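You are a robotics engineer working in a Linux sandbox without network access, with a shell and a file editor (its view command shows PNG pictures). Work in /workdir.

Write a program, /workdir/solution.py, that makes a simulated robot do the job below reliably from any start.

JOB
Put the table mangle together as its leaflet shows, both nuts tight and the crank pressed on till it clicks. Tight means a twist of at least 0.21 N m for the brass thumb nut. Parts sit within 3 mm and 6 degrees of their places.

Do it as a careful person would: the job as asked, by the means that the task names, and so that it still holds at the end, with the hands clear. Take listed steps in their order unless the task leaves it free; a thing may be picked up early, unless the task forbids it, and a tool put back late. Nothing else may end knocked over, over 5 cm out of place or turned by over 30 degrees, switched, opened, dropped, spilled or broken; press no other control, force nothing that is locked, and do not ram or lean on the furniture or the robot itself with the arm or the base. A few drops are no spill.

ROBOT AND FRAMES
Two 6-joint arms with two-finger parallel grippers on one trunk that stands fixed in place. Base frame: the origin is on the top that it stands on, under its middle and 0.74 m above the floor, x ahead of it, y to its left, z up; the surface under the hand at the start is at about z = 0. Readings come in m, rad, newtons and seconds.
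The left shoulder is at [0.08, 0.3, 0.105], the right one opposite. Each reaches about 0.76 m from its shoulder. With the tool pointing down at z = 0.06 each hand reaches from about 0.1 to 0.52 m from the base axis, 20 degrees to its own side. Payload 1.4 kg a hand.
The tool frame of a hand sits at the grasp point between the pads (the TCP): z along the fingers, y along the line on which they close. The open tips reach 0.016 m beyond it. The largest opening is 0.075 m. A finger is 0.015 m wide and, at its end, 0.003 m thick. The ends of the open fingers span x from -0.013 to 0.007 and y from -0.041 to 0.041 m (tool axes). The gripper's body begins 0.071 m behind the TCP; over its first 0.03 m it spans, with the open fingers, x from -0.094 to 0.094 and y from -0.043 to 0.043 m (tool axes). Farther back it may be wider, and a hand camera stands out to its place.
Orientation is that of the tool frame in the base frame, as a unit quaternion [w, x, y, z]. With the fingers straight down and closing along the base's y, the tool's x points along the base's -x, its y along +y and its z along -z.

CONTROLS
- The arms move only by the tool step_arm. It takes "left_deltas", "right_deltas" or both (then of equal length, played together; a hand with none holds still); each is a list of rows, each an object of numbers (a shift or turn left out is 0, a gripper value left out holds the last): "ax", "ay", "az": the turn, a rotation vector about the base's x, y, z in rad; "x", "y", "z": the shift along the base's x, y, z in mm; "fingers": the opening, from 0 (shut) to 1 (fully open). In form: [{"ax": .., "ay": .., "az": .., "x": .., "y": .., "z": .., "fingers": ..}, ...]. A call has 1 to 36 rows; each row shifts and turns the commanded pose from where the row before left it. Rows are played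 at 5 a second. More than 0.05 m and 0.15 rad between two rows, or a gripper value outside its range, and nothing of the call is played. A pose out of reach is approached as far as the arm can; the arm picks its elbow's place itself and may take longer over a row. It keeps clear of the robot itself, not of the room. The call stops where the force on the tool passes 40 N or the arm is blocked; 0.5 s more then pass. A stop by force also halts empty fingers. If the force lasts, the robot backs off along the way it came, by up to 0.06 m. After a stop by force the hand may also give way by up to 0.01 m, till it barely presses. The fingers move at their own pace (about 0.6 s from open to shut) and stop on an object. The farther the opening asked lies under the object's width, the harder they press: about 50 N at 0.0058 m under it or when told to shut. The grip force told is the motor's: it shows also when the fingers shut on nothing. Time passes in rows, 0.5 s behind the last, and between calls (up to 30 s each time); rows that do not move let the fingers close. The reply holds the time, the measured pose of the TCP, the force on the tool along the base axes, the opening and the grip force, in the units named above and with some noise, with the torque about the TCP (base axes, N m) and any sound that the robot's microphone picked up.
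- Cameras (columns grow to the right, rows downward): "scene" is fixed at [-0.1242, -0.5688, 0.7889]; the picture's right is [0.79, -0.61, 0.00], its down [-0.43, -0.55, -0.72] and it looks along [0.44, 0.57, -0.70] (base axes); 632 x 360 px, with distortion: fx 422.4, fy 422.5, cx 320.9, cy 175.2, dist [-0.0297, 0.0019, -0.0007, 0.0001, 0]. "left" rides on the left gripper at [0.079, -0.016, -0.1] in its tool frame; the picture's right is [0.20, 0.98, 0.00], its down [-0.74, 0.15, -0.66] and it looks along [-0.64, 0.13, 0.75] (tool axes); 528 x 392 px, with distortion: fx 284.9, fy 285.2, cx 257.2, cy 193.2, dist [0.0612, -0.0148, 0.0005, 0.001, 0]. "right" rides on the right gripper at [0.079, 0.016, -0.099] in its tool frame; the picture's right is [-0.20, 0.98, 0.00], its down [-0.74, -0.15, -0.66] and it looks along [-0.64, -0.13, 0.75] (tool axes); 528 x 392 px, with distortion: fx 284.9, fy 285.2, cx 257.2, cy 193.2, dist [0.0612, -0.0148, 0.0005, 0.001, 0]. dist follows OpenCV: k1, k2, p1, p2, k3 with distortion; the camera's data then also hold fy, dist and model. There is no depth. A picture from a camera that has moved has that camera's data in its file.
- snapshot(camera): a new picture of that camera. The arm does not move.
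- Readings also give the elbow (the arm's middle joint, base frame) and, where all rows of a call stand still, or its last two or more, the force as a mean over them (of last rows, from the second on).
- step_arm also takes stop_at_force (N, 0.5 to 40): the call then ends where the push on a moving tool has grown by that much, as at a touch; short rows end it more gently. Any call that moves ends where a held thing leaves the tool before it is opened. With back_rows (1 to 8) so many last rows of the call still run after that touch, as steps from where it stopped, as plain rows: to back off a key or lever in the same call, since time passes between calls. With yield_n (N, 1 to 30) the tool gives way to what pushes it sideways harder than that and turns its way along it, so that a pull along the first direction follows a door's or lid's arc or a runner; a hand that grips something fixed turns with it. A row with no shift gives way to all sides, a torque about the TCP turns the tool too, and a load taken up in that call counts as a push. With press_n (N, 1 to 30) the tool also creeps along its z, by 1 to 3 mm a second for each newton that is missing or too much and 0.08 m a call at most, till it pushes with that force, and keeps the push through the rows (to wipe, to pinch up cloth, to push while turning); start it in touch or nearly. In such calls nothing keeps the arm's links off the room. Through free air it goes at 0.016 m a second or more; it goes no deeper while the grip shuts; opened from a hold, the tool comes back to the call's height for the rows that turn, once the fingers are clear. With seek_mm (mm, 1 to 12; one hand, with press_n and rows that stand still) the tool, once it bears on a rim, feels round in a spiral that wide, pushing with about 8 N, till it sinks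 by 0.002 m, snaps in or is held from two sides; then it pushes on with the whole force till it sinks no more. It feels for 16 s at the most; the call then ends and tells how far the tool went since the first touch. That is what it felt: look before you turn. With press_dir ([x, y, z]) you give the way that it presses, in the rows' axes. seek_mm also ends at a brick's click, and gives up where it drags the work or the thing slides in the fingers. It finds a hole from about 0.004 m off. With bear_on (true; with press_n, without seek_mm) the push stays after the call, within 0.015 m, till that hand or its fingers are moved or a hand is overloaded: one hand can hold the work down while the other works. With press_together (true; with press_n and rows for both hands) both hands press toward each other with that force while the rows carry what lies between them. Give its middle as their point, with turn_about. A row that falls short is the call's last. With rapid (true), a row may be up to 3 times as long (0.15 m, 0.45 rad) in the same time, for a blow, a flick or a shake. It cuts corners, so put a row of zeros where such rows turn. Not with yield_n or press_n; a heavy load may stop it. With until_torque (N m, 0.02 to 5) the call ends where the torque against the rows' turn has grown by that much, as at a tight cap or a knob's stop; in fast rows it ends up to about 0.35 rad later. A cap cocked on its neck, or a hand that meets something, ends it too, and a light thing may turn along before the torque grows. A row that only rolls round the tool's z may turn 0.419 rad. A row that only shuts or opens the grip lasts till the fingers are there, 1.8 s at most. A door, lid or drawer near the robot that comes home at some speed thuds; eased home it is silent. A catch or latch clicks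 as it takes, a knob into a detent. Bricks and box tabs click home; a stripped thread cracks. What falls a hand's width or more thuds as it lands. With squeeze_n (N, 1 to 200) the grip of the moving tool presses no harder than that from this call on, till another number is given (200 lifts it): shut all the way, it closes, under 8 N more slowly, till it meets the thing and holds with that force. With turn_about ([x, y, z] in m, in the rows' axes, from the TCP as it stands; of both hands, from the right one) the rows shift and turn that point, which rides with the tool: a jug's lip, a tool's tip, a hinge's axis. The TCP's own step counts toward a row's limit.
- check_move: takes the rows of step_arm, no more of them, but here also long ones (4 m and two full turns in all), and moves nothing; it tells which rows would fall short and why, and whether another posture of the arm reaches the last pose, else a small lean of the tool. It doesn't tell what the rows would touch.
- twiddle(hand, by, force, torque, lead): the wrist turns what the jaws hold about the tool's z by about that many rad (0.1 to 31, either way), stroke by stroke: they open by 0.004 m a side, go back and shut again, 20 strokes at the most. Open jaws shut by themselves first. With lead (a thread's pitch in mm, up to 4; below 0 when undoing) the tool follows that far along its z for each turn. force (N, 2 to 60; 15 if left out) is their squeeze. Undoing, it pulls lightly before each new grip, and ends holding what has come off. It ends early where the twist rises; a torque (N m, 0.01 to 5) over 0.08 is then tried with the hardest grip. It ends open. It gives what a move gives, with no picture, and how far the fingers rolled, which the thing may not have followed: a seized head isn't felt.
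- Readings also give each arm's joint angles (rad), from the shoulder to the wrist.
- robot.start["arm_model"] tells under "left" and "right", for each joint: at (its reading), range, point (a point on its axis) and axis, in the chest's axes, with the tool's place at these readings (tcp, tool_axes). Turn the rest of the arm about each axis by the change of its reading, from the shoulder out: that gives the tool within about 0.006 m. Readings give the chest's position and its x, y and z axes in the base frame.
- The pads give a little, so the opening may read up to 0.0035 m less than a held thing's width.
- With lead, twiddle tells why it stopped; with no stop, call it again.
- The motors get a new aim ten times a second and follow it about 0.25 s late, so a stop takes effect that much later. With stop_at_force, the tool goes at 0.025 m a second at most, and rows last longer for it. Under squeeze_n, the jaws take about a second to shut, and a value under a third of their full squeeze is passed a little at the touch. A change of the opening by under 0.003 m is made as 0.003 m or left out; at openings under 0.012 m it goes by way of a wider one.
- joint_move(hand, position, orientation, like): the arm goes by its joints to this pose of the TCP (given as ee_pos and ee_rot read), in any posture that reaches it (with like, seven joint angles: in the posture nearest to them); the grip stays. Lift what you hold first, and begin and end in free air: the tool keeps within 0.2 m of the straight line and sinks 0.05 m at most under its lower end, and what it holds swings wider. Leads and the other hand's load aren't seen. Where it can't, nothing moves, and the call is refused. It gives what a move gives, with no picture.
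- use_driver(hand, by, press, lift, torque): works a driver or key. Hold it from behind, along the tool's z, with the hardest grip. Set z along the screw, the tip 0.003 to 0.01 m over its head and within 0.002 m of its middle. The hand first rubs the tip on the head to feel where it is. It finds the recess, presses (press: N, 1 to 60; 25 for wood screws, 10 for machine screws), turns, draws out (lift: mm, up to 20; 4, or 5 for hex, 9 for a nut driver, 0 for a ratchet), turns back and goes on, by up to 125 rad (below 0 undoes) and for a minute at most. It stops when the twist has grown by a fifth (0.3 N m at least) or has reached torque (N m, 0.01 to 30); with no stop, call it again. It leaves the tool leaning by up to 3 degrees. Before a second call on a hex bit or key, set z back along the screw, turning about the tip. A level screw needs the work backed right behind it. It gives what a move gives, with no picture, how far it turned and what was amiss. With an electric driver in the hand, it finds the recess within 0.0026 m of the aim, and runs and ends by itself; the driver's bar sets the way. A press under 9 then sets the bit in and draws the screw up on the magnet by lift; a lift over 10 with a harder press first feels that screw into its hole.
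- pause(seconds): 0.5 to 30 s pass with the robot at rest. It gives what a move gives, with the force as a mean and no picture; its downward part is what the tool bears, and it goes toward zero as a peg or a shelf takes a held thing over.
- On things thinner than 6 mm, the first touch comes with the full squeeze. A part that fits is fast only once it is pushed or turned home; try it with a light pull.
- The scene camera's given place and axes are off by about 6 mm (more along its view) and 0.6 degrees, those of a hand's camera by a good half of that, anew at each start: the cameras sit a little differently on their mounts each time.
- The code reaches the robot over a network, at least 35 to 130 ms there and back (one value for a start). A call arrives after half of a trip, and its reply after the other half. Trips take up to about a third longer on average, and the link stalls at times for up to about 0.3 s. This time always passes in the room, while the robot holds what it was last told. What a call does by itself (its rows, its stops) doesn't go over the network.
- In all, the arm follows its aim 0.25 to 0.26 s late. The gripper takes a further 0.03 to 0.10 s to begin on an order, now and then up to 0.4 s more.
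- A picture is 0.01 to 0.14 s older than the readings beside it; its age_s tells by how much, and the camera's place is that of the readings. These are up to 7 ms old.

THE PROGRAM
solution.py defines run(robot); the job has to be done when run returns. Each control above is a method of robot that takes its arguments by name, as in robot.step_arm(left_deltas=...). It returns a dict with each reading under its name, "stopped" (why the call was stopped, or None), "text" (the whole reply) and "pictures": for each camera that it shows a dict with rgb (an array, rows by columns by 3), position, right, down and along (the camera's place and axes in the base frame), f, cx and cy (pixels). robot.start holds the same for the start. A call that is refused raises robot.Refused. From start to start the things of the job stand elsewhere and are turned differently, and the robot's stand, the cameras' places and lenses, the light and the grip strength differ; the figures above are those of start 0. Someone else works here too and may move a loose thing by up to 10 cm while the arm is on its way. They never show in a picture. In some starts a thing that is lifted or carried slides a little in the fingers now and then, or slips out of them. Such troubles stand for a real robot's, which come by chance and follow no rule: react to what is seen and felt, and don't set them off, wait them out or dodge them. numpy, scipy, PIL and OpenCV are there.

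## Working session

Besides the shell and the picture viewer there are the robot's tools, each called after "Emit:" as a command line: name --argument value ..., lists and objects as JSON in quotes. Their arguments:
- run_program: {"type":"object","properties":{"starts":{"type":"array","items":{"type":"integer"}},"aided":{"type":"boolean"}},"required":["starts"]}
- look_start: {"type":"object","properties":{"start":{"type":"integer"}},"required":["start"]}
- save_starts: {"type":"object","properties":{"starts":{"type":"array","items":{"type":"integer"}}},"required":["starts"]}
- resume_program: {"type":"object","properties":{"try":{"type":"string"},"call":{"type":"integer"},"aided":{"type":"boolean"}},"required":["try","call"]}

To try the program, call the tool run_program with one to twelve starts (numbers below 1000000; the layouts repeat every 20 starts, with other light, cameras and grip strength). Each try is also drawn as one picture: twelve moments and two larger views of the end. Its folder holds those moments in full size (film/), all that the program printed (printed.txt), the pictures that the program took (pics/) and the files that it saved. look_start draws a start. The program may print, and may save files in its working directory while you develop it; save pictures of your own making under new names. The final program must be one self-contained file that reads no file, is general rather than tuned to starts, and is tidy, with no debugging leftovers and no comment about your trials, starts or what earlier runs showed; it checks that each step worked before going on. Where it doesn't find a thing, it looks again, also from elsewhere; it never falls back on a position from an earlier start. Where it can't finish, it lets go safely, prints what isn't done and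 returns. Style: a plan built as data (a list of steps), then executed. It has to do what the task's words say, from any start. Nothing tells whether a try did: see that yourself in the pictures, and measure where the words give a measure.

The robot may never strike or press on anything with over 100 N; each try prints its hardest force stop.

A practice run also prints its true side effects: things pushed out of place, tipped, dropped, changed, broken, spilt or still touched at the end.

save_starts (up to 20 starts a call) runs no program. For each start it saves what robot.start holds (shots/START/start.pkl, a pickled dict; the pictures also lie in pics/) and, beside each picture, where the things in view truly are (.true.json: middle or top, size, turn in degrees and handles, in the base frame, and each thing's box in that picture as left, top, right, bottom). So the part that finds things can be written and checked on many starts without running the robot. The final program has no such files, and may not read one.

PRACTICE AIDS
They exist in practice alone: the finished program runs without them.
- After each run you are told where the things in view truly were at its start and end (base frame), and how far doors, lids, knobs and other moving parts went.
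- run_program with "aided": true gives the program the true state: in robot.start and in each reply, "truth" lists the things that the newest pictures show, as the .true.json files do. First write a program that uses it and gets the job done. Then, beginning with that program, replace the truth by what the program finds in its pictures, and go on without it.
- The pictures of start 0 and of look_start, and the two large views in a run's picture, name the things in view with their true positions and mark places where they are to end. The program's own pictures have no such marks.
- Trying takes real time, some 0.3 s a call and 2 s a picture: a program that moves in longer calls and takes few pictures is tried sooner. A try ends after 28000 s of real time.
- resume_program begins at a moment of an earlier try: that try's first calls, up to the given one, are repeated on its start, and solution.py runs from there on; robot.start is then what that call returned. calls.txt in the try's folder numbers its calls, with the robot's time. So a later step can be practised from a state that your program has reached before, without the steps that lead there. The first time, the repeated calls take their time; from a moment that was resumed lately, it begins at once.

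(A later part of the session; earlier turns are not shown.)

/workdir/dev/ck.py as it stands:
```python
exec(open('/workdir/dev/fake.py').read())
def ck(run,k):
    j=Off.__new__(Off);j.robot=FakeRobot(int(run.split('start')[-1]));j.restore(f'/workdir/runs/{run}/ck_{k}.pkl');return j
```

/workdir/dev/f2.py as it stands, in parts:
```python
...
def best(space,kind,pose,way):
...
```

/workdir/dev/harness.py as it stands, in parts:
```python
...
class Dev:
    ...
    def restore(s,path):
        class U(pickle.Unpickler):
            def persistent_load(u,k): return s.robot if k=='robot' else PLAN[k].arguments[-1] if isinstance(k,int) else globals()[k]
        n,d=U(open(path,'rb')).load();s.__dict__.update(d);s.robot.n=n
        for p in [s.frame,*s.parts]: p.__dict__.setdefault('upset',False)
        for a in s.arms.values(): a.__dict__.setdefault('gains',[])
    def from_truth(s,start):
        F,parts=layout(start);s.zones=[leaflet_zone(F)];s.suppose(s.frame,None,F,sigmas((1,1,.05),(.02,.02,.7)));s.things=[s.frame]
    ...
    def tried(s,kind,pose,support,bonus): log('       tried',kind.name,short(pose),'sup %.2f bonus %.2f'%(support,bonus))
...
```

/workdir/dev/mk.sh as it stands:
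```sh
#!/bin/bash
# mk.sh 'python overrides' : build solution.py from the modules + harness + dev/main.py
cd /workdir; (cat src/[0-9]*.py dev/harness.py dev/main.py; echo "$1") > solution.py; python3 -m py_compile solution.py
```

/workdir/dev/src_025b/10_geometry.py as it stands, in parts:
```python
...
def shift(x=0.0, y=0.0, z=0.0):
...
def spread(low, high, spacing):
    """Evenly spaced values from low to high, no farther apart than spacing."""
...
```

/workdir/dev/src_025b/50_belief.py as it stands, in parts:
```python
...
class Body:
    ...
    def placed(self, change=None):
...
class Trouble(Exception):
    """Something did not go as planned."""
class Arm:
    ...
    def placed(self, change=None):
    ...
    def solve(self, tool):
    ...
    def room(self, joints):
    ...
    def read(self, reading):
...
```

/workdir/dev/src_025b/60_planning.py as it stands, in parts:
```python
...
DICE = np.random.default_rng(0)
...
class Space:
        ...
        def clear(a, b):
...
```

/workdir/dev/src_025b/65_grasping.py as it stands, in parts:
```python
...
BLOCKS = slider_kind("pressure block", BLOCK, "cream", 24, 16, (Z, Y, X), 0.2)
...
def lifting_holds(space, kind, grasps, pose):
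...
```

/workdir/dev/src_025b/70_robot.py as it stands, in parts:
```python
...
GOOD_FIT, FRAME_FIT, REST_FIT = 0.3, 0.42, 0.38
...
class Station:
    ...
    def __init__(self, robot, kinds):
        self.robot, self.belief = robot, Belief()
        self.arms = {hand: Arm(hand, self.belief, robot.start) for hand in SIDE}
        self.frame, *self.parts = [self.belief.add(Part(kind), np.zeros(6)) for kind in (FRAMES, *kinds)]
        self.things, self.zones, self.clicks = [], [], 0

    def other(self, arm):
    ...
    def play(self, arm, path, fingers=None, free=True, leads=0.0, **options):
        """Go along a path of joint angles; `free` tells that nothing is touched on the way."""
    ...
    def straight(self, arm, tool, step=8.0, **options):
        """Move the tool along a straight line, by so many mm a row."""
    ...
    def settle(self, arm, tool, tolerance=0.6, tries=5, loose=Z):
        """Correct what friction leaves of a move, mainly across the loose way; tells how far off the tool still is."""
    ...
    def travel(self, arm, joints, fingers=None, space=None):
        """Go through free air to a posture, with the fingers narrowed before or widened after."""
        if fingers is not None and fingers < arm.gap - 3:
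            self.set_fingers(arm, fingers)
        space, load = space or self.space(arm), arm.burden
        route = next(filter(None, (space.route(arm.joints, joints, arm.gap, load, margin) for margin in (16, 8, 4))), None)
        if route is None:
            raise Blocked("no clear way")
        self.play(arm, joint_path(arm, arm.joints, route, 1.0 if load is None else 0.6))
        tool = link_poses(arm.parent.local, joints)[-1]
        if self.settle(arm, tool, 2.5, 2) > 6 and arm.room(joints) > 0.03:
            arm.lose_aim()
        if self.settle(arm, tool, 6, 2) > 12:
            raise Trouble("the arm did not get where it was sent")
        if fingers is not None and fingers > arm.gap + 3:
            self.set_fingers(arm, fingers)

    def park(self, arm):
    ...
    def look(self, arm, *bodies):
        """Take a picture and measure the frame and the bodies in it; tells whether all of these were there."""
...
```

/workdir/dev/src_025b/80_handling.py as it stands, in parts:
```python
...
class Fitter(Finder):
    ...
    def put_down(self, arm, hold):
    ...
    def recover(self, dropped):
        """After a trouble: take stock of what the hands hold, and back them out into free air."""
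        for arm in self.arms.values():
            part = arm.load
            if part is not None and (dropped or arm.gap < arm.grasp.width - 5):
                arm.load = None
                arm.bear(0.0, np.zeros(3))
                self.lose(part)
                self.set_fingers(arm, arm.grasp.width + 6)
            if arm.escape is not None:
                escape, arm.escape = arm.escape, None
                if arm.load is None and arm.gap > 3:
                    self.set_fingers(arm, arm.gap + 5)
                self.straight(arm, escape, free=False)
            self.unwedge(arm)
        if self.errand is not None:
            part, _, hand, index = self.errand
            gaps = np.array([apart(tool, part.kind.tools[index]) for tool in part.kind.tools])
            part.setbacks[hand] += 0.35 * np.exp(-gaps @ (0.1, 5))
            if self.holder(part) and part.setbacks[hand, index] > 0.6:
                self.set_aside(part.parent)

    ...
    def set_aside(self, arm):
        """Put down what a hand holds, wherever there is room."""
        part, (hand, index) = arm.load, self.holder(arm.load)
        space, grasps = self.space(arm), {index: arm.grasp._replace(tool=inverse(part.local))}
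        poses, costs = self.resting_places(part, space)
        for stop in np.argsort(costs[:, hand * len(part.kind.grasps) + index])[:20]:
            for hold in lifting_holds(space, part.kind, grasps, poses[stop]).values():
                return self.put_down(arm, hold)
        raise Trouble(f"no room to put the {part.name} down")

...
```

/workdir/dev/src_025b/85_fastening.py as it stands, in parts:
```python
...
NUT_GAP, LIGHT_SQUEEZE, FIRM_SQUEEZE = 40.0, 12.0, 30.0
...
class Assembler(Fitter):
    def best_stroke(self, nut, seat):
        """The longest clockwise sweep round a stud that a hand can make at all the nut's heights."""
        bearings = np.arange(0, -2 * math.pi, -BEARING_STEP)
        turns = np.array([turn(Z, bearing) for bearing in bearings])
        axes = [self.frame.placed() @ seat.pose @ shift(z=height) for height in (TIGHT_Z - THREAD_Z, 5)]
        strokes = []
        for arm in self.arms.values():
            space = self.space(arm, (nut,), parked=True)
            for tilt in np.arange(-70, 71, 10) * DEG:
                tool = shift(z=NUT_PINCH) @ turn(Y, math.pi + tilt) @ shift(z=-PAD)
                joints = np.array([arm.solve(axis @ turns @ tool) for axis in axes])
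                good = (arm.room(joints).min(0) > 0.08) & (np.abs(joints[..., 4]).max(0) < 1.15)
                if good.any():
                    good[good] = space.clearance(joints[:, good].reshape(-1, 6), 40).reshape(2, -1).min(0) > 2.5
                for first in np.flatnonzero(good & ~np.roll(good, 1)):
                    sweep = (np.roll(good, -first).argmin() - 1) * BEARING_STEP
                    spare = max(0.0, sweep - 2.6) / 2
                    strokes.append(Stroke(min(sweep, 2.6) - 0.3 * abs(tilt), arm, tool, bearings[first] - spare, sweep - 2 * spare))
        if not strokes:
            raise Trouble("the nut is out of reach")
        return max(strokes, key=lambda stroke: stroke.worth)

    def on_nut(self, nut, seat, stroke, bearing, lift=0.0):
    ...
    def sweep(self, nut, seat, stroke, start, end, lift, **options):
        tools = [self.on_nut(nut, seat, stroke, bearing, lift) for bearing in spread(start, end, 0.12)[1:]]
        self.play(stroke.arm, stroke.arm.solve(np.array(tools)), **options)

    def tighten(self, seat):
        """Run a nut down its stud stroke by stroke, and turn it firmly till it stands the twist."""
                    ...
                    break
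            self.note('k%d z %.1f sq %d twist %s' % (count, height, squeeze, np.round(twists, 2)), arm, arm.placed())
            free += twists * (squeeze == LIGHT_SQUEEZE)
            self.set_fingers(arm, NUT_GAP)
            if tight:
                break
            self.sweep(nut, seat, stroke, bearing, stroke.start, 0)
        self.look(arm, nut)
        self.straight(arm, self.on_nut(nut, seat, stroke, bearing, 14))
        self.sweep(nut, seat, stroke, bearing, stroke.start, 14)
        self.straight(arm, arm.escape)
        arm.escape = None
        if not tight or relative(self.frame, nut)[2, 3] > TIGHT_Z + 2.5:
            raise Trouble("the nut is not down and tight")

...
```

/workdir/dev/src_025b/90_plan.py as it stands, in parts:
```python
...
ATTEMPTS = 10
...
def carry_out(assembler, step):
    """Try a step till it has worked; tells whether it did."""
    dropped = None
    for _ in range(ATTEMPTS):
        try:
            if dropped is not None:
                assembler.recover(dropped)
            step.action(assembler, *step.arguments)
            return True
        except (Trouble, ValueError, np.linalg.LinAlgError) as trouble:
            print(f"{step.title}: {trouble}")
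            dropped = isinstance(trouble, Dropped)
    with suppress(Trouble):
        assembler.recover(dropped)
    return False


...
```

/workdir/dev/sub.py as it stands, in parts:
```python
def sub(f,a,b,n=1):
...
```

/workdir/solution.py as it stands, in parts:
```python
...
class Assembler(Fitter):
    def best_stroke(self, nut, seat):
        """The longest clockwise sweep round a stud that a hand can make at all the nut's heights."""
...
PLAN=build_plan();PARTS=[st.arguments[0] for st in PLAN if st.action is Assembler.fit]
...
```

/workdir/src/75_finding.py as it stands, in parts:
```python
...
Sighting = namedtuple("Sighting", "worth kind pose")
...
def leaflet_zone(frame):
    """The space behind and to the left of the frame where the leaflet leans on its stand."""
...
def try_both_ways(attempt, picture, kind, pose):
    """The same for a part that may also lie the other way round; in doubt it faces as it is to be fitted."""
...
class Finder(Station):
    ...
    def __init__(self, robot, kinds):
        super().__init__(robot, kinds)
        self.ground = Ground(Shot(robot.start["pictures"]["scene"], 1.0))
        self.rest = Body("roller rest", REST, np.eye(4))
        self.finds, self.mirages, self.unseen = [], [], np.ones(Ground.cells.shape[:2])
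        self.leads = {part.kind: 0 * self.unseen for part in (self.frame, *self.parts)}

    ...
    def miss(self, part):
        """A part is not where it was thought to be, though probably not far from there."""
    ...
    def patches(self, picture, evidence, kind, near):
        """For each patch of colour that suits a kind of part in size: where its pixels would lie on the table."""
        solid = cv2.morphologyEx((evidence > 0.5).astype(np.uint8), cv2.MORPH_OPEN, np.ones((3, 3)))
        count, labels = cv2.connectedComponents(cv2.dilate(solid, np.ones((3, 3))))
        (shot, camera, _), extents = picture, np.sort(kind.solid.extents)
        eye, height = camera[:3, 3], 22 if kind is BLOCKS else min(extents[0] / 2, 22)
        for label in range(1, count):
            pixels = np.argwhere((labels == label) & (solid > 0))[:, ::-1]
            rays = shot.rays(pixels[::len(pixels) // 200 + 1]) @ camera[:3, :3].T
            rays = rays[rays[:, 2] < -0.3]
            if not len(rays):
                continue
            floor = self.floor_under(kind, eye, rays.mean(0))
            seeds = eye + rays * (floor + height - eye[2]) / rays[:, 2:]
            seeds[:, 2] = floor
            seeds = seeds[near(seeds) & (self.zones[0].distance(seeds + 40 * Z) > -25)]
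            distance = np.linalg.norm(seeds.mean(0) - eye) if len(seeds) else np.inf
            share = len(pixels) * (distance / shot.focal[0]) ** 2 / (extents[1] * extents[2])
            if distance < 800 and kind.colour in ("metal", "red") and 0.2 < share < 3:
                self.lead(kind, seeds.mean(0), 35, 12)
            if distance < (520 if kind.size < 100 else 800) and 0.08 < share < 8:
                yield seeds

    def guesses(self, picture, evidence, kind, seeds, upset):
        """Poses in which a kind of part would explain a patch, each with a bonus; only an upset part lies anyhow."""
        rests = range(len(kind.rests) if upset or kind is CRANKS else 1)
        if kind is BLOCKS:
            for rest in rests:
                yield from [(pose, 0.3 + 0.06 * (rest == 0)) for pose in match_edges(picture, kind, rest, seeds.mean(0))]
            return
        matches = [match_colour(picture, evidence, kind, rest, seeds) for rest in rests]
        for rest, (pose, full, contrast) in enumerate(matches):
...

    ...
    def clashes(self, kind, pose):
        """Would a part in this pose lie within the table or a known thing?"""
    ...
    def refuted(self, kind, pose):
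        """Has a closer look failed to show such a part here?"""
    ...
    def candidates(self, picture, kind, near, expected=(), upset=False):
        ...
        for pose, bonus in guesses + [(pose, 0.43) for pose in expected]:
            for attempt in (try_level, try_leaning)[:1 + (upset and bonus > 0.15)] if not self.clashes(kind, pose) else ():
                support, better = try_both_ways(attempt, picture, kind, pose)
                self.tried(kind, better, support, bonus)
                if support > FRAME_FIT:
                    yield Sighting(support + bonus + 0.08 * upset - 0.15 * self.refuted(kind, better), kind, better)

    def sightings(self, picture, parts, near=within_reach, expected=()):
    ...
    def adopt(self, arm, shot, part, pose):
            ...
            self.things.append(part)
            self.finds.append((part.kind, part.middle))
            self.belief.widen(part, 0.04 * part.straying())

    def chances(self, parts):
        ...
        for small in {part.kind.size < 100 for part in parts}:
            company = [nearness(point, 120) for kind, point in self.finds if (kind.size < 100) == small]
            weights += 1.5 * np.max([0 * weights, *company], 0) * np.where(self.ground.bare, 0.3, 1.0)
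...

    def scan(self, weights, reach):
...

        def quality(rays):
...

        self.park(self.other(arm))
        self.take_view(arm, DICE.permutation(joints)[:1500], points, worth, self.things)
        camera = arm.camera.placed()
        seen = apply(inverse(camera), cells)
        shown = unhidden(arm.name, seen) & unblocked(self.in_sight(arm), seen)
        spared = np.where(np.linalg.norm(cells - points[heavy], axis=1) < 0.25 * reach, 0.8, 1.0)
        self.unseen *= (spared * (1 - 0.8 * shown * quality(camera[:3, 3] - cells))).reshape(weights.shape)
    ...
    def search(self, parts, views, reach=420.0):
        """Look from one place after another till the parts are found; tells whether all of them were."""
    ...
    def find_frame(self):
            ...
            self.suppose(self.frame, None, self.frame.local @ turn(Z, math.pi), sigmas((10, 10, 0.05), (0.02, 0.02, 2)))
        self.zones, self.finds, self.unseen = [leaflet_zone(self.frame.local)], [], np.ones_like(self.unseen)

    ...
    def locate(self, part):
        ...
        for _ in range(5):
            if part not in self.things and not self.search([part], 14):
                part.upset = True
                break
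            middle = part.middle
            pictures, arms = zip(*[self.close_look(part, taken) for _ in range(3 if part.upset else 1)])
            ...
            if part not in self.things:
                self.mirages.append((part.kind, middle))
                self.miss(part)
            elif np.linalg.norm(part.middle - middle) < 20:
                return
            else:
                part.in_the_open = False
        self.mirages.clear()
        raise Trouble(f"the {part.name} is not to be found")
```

```bash
cd /workdir; export OMP_NUM_THREADS=1; cat > /tmp/e.py <<'EOF'
exec(open('/workdir/dev/sub.py').read())
F='src/75_finding.py';H='src/80_handling.py';T='src/85_fastening.py';R='src/70_robot.py';P='src/90_plan.py'
sub(F,'seeds + 40 * Z) > -25)]','seeds + 20 * Z) > -10)]')
sub(F,'[(pose, 0.3 + 0.06 * (rest == 0)) for','[(pose, 0.24 if rest else 0.36) for')
sub(F,'self.finds, self.mirages, self.unseen = [], [],','self.finds, self.mirages, self.unseen = {}, [],')
sub(F,'self.finds.append((part.kind, part.middle))','self.finds[part] = part.middle')
sub(F,'for kind, point in self.finds if (kind.size < 100) == small]','for part, point in self.finds.items() if (part.kind.size < 100) == small]')
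sub(F,'[leaflet_zone(self.frame.local)], [], np','[leaflet_zone(self.frame.local)], {}, np')
sub(F,'''            for attempt in (try_level, try_leaning)[:1 + (upset and bonus > 0.15)] if not self.clashes(kind, pose) else ():
                support, better = try_both_ways(attempt, picture, kind, pose)
                self.tried(kind, better, support, bonus)
                if support > FRAME_FIT:
                    yield Sighting(support + bonus + 0.08 * upset - 0.15 * self.refuted(kind, better), kind, better)
''','''            for attempt in (try_level, try_leaning) if not self.clashes(kind, pose) else ():
                support, better = try_both_ways(attempt, picture, kind, pose)
                self.tried(kind, better, support, bonus)
                if support > FRAME_FIT:
                    yield Sighting(support + bonus + 0.08 * upset - 0.15 * self.refuted(kind, better), kind, better)
                if not upset or bonus < 0.15 or (kind is BLOCKS and support < 0.3):
                    break
''')
sub(F,'''            if part not in self.things and not self.search([part], 14):
                part.upset = True
                break
''','''            sought = part not in self.things
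            if sought and not self.search([part], 14 if part.upset else 8):
                part.upset = True
                break
''')
sub(F,'''                self.mirages.append((part.kind, middle))
                self.miss(part)
''','''                self.mirages.append((part.kind, middle))
                self.finds.pop(part, None)
                if not sought:
                    self.miss(part)
''')
sub(F,'''        self.mirages.clear()
        raise Trouble(f"the {part.name} is not to be found")''','''        del self.mirages[:-4]
        raise Trouble(f"the {part.name} is not to be found")''')
sub(H,'''        """Put down what a hand holds, wherever there is room."""''','''        """Put down what a hand holds wherever there is room, if need be from just above."""''')
sub(H,'''        for stop in np.argsort(costs[:, hand * len(part.kind.grasps) + index])[:20]:
            for hold in lifting_holds(space, part.kind, grasps, poses[stop]).values():
                return self.put_down(arm, hold)
''','''        stops = np.argsort(costs[:, hand * len(part.kind.grasps) + index], kind="stable")
        for height, stop in product((0, 8, 20), [*stops[:25], *DICE.permutation(stops)[:60]]):
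            for hold in lifting_holds(space, part.kind, grasps, shift(z=height) @ poses[stop]).values():
                self.put_down(arm, hold)
                part.upset = True
                return
''')
sub(H,'''            part.setbacks[hand] += 0.35 * np.exp(-gaps @ (0.1, 5))
''','''            part.setbacks[hand] += 0.35 * np.exp(-gaps @ (0.1, 5))
            part.upset |= part.parent is None
''')
sub(R,'''        if self.settle(arm, tool, 2.5, 2) > 6 and arm.room(joints) > 0.03:''','''        if self.settle(arm, tool, 2.5, 2) > (6 if arm.room(joints) > 0.03 else 10):''')
sub(R,'''        self.things, self.zones, self.clicks = [], [], 0''','''        self.things, self.zones, self.clicks, self.attempt = [], [], 0, 0''')
sub(P,'''    for _ in range(ATTEMPTS):
''','''    for attempt in range(ATTEMPTS):
        assembler.attempt = attempt
''')
sub(T,'''        """The longest clockwise sweep round a stud that a hand can make at all the nut's heights."""''','''        """The longest clockwise sweep that a hand can make round a stud at all the nut's heights, or the next best."""''')
sub(T,'''        return max(strokes, key=lambda stroke: stroke.worth)''','''        return sorted(strokes, key=lambda stroke: -stroke.worth)[self.attempt // 2 % len(strokes)]''')
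sub(T,'''        self.park(self.other(arm))
        self.travel(arm, arm.solve(self.on_nut(nut, seat, stroke, stroke.start, 30)), NUT_GAP)
        arm.escape = arm.placed()
        self.look(arm, nut)
        self.straight(arm, self.on_nut(nut, seat, stroke, stroke.start), 4)
''','''        way_in = max(np.linspace(stroke.start, end, 9), key=lambda bearing: arm.room(arm.solve(self.on_nut(nut, seat, stroke, bearing, 30))))
        self.park(self.other(arm))
        self.travel(arm, arm.solve(self.on_nut(nut, seat, stroke, way_in, 30)), NUT_GAP)
        arm.escape = arm.placed()
        self.look(arm, nut)
        self.straight(arm, self.on_nut(nut, seat, stroke, way_in), 4)
        self.sweep(nut, seat, stroke, way_in, stroke.start, 0)
''')
sub(T,'''        self.straight(arm, self.on_nut(nut, seat, stroke, bearing, 14))
        self.sweep(nut, seat, stroke, bearing, stroke.start, 14)
''','''        self.straight(arm, self.on_nut(nut, seat, stroke, bearing, 10))
        self.sweep(nut, seat, stroke, bearing, way_in, 10)
''')
sub('dev/harness.py',"        for a in s.arms.values(): a.__dict__.setdefault('gains',[])","        for a in s.arms.values(): a.__dict__.setdefault('gains',[])\n        s.attempt=0;s.finds=s.finds if isinstance(s.finds,dict) else {}")
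EOF
python3 /tmp/e.py; sed -n 1,22p src/10_geometry.py; grep -n "^def spread" -A4 src/10_geometry.py; cat dev/main.py; ls runs/025_start117 | grep -v ck_ | tr '\n' ' '; sed -n 200,267p src/65_grasping.py | head -30
```

```text
import math
from collections import namedtuple
from contextlib import suppress
from dataclasses import dataclass
from functools import cached_property, lru_cache

import cv2
import numpy as np
from scipy.sparse.csgraph import dijkstra
from scipy.spatial import ConvexHull, cKDTree
from scipy.spatial.distance import cdist
from scipy.spatial.transform import Rotation

# ----------------------------------------------------------------------------
# Poses (4 x 4 matrices; lengths in mm, angles in rad)
# ----------------------------------------------------------------------------

DEG = math.pi / 180
X, Y, Z = np.eye(3)


def unit(v):
83:def spread(low, high, spacing):
84-    """Evenly spaced values from low to high, no farther apart than spacing."""
85-    return np.linspace(low, high, int(math.ceil(abs(high - low) / spacing)) + 1)
86-
87-
class J(Dev,Assembler): pass
def run(robot):
    j=J(Counted(robot),PARTS) if not RESUME else J.__new__(J);first=0
    if RESUME: j.robot=Counted(robot);j.restore(RESUME[0]);first=RESUME[1];PATCH(j)
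    import builtins
    def say(*a): log('TROUBLE #%d'%j.robot.n,*a,'\n',traceback.format_exc(limit=-3));builtins.print('#%d'%j.robot.n,*a)
    globals()['print']=lambda *a,**k:builtins.print(*a,**k) if k else say(*a)
    try:
        for k,step in enumerate(PLAN[:LAST]):
            if k<first: continue
            log('STEP',k,step.title,'#%d t%.0f'%(j.robot.n,j.robot.clock))
            if not carry_out(j,step): builtins.print('FAILED',step.title);break
            j.save(str(k+1))
            if k==3: r=j.against_truth(start_number());log(r);builtins.print(*r,sep='; ')
        else: builtins.print('DONE')
        carry_out(j,Step('withdraw',Assembler.withdraw))
    except Exception: log(traceback.format_exc());builtins.print('CRASH',traceback.format_exc(limit=-1))
    j.report()
RESUME=None;LAST=99
def PATCH(j): pass
calls.txt film film.png fits log.txt pics printed.txt scans solution.py stiff.txt     costs[np.abs(np.nan_to_num(joints[0] - joints[-1])).max(-1) > 1.0] = UNFIT
    found = {}
    for column in np.flatnonzero((costs < UNFIT).any(0)):
        grasp = grasps[numbers[column]]
        rows = [row for row in np.argsort(costs[:, column])[:12] if costs[row, column] < UNFIT]
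        gap = min(grasp.width + opening, FULL_GAP)
        clear = space.clearance(joints[:, rows, column].reshape(-1, 6), gap, floor=floor).reshape(len(way), -1).min(0)
        total = np.where(clear > 0.3, costs[rows, column] + 0.4 * np.clip(1 - clear / 4, 0, 1) ** 2 + grasp.cost, UNFIT)
        if total.min() < UNFIT:
            row = rows[total.argmin()]
            found[numbers[column]] = Hold(total.min(), arm, grasp, poses[row], joints[:, row, column])
    return found


def bottom(kind, pose):
    return apply(pose, kind.solid.surface)[:, 2].min()


def lifting_holds(space, kind, grasps, pose):
    return holds(space, kind, grasps, pose, [0 * Z, LIFT * Z], bottom(kind, pose))


def seating_holds(space, kind, grasps, frame, seat):
    found = {}
    for attitude, (pose, cost, onward) in enumerate(seat.attitudes):
        way = [seat.release * seat.out, *onward, seat.entry * seat.out, seat.hover * seat.out]
        fitting = {index: grasp for index, grasp in grasps.items() if grasp.swivels or not len(onward)}
        for index, hold in holds(space, kind, fitting, frame @ pose, way @ frame[:3, :3].T, opening=6).items():
            if index not in found or hold.cost + cost < found[index].cost:
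                found[index] = hold._replace(cost=hold.cost + cost, attitude=attitude)
```

```bash
cd /workdir; cat > /tmp/e.py <<'EOF'
exec(open('/workdir/dev/sub.py').read())
sub('src/10_geometry.py','from functools import cached_property, lru_cache\n','from functools import cached_property, lru_cache\nfrom itertools import product\n')
sub('src/85_fastening.py','''        tools = [self.on_nut(nut, seat, stroke, bearing, lift) for bearing in spread(start, end, 0.12)[1:]]
        self.play(stroke.arm, stroke.arm.solve(np.array(tools)), **options)
''','''        tools = [self.on_nut(nut, seat, stroke, bearing, lift) for bearing in spread(start, end, 0.12)[1:]]
        if tools:
            self.play(stroke.arm, stroke.arm.solve(np.array(tools)), **options)
''')
EOF
python3 /tmp/e.py; cat runs/025_start117/printed.txt | cut -c1-200 | tail; ls runs/025_start117/film; python3 - <<'EOF'
import cv2,glob,numpy as np
fs=sorted(glob.glob('/workdir/runs/025_start117/film/*'));print([cv2.imread(f).shape for f in fs[-3:]])
EOF
```

```text
frame 0/0.6; feed board 8/0
#513 fit the left spring: a pose is out of the arm's reach
DONE
00_0s.png
01_62s.png
02_112s.png
03_193s.png
04_304s.png
05_479s.png
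06_661s.png
07_922s.png
08_1139s.png
09_1402s.png
10_1639s.png
11_1969s.png
[(400, 640, 3), (400, 640, 3), (400, 640, 3)]
```

View /workdir/runs/025_start117/film.png

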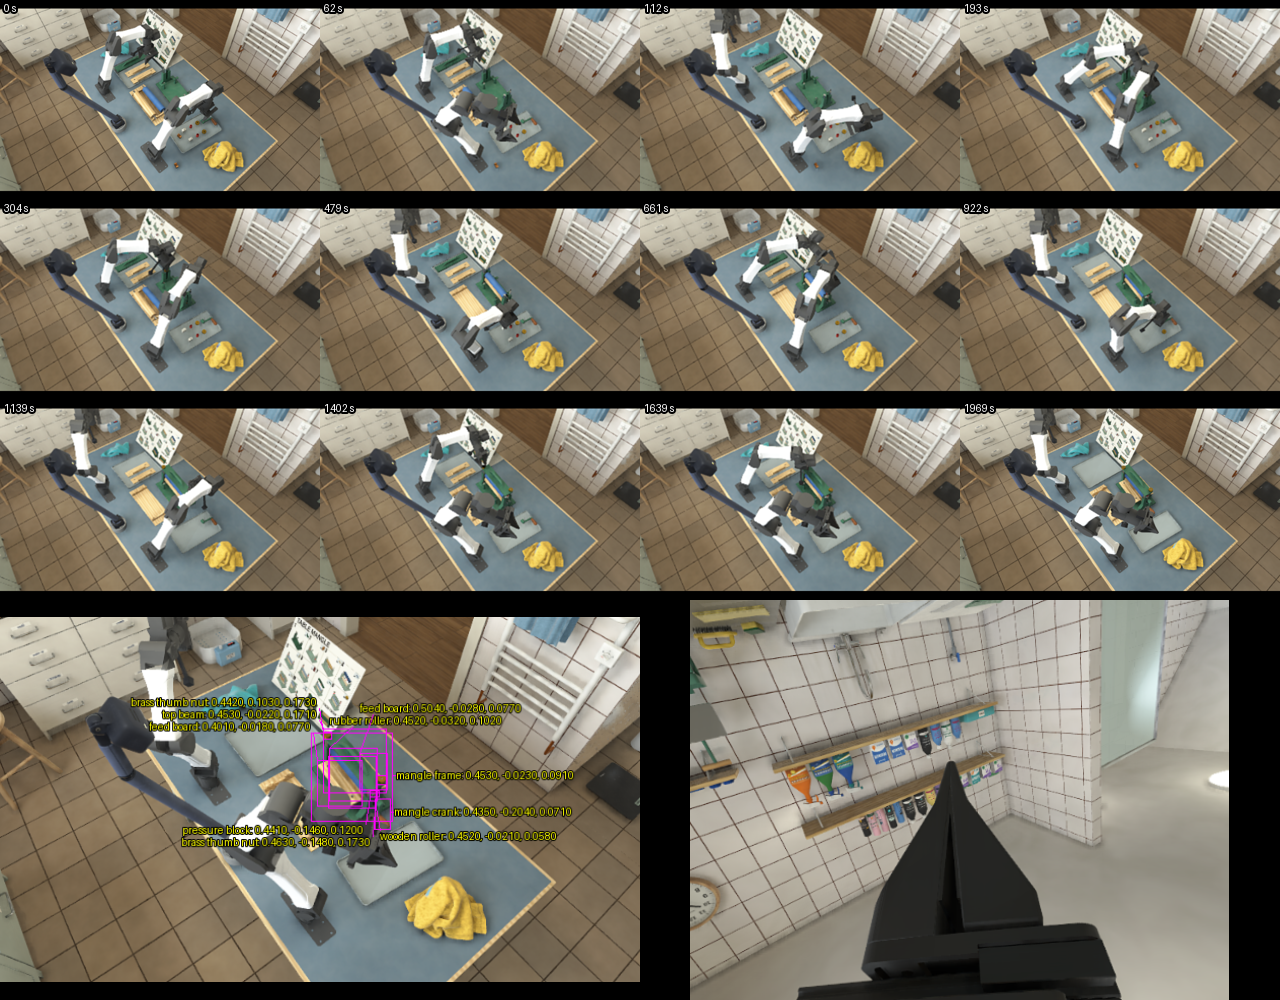

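```bash
cd /workdir; export OMP_NUM_THREADS=1
dev/mk.sh ''; cp solution.py dev/sol_026.py; python3 -m py_compile solution.py && cat > /tmp/t7.py <<'EOF'
exec(open('/workdir/dev/rp.py').read())
j=ck('025_start101',15);seat=PLAN[15].arguments[0];nut=[p for p in j.parts if p.seat is seat][0]
for a in range(0,10,2):
    j.attempt=a;s=j.best_stroke(nut,seat);arm=s.arm
    print(arm.name,'%.2f %.2f'%(s.worth,s.sweep),np.array([arm.room(arm.solve(j.on_nut(nut,seat,s,b,30))) for b in np.linspace(s.start,s.start-s.sweep,9)]))
EOF
python3 /tmp/t7.py
```

```text
right 2.09 2.36 [-0.02  0.46  0.7   0.81  0.84  0.82  0.72  0.51  0.05]
right 2.04 2.36 [0.06 0.46 0.7  1.   1.04 1.01 0.75 0.51 0.16]
right 1.97 2.18 [-0.01  0.32  0.51  0.59  0.62  0.6   0.53  0.36  0.05]
right 1.76 1.92 [-0.02  0.18  0.29  0.34  0.35  0.33  0.27  0.14 -0.07]
right 1.55 1.92 [0.28 0.49 0.76 0.96 0.94 0.97 0.72 0.46 0.26]
```

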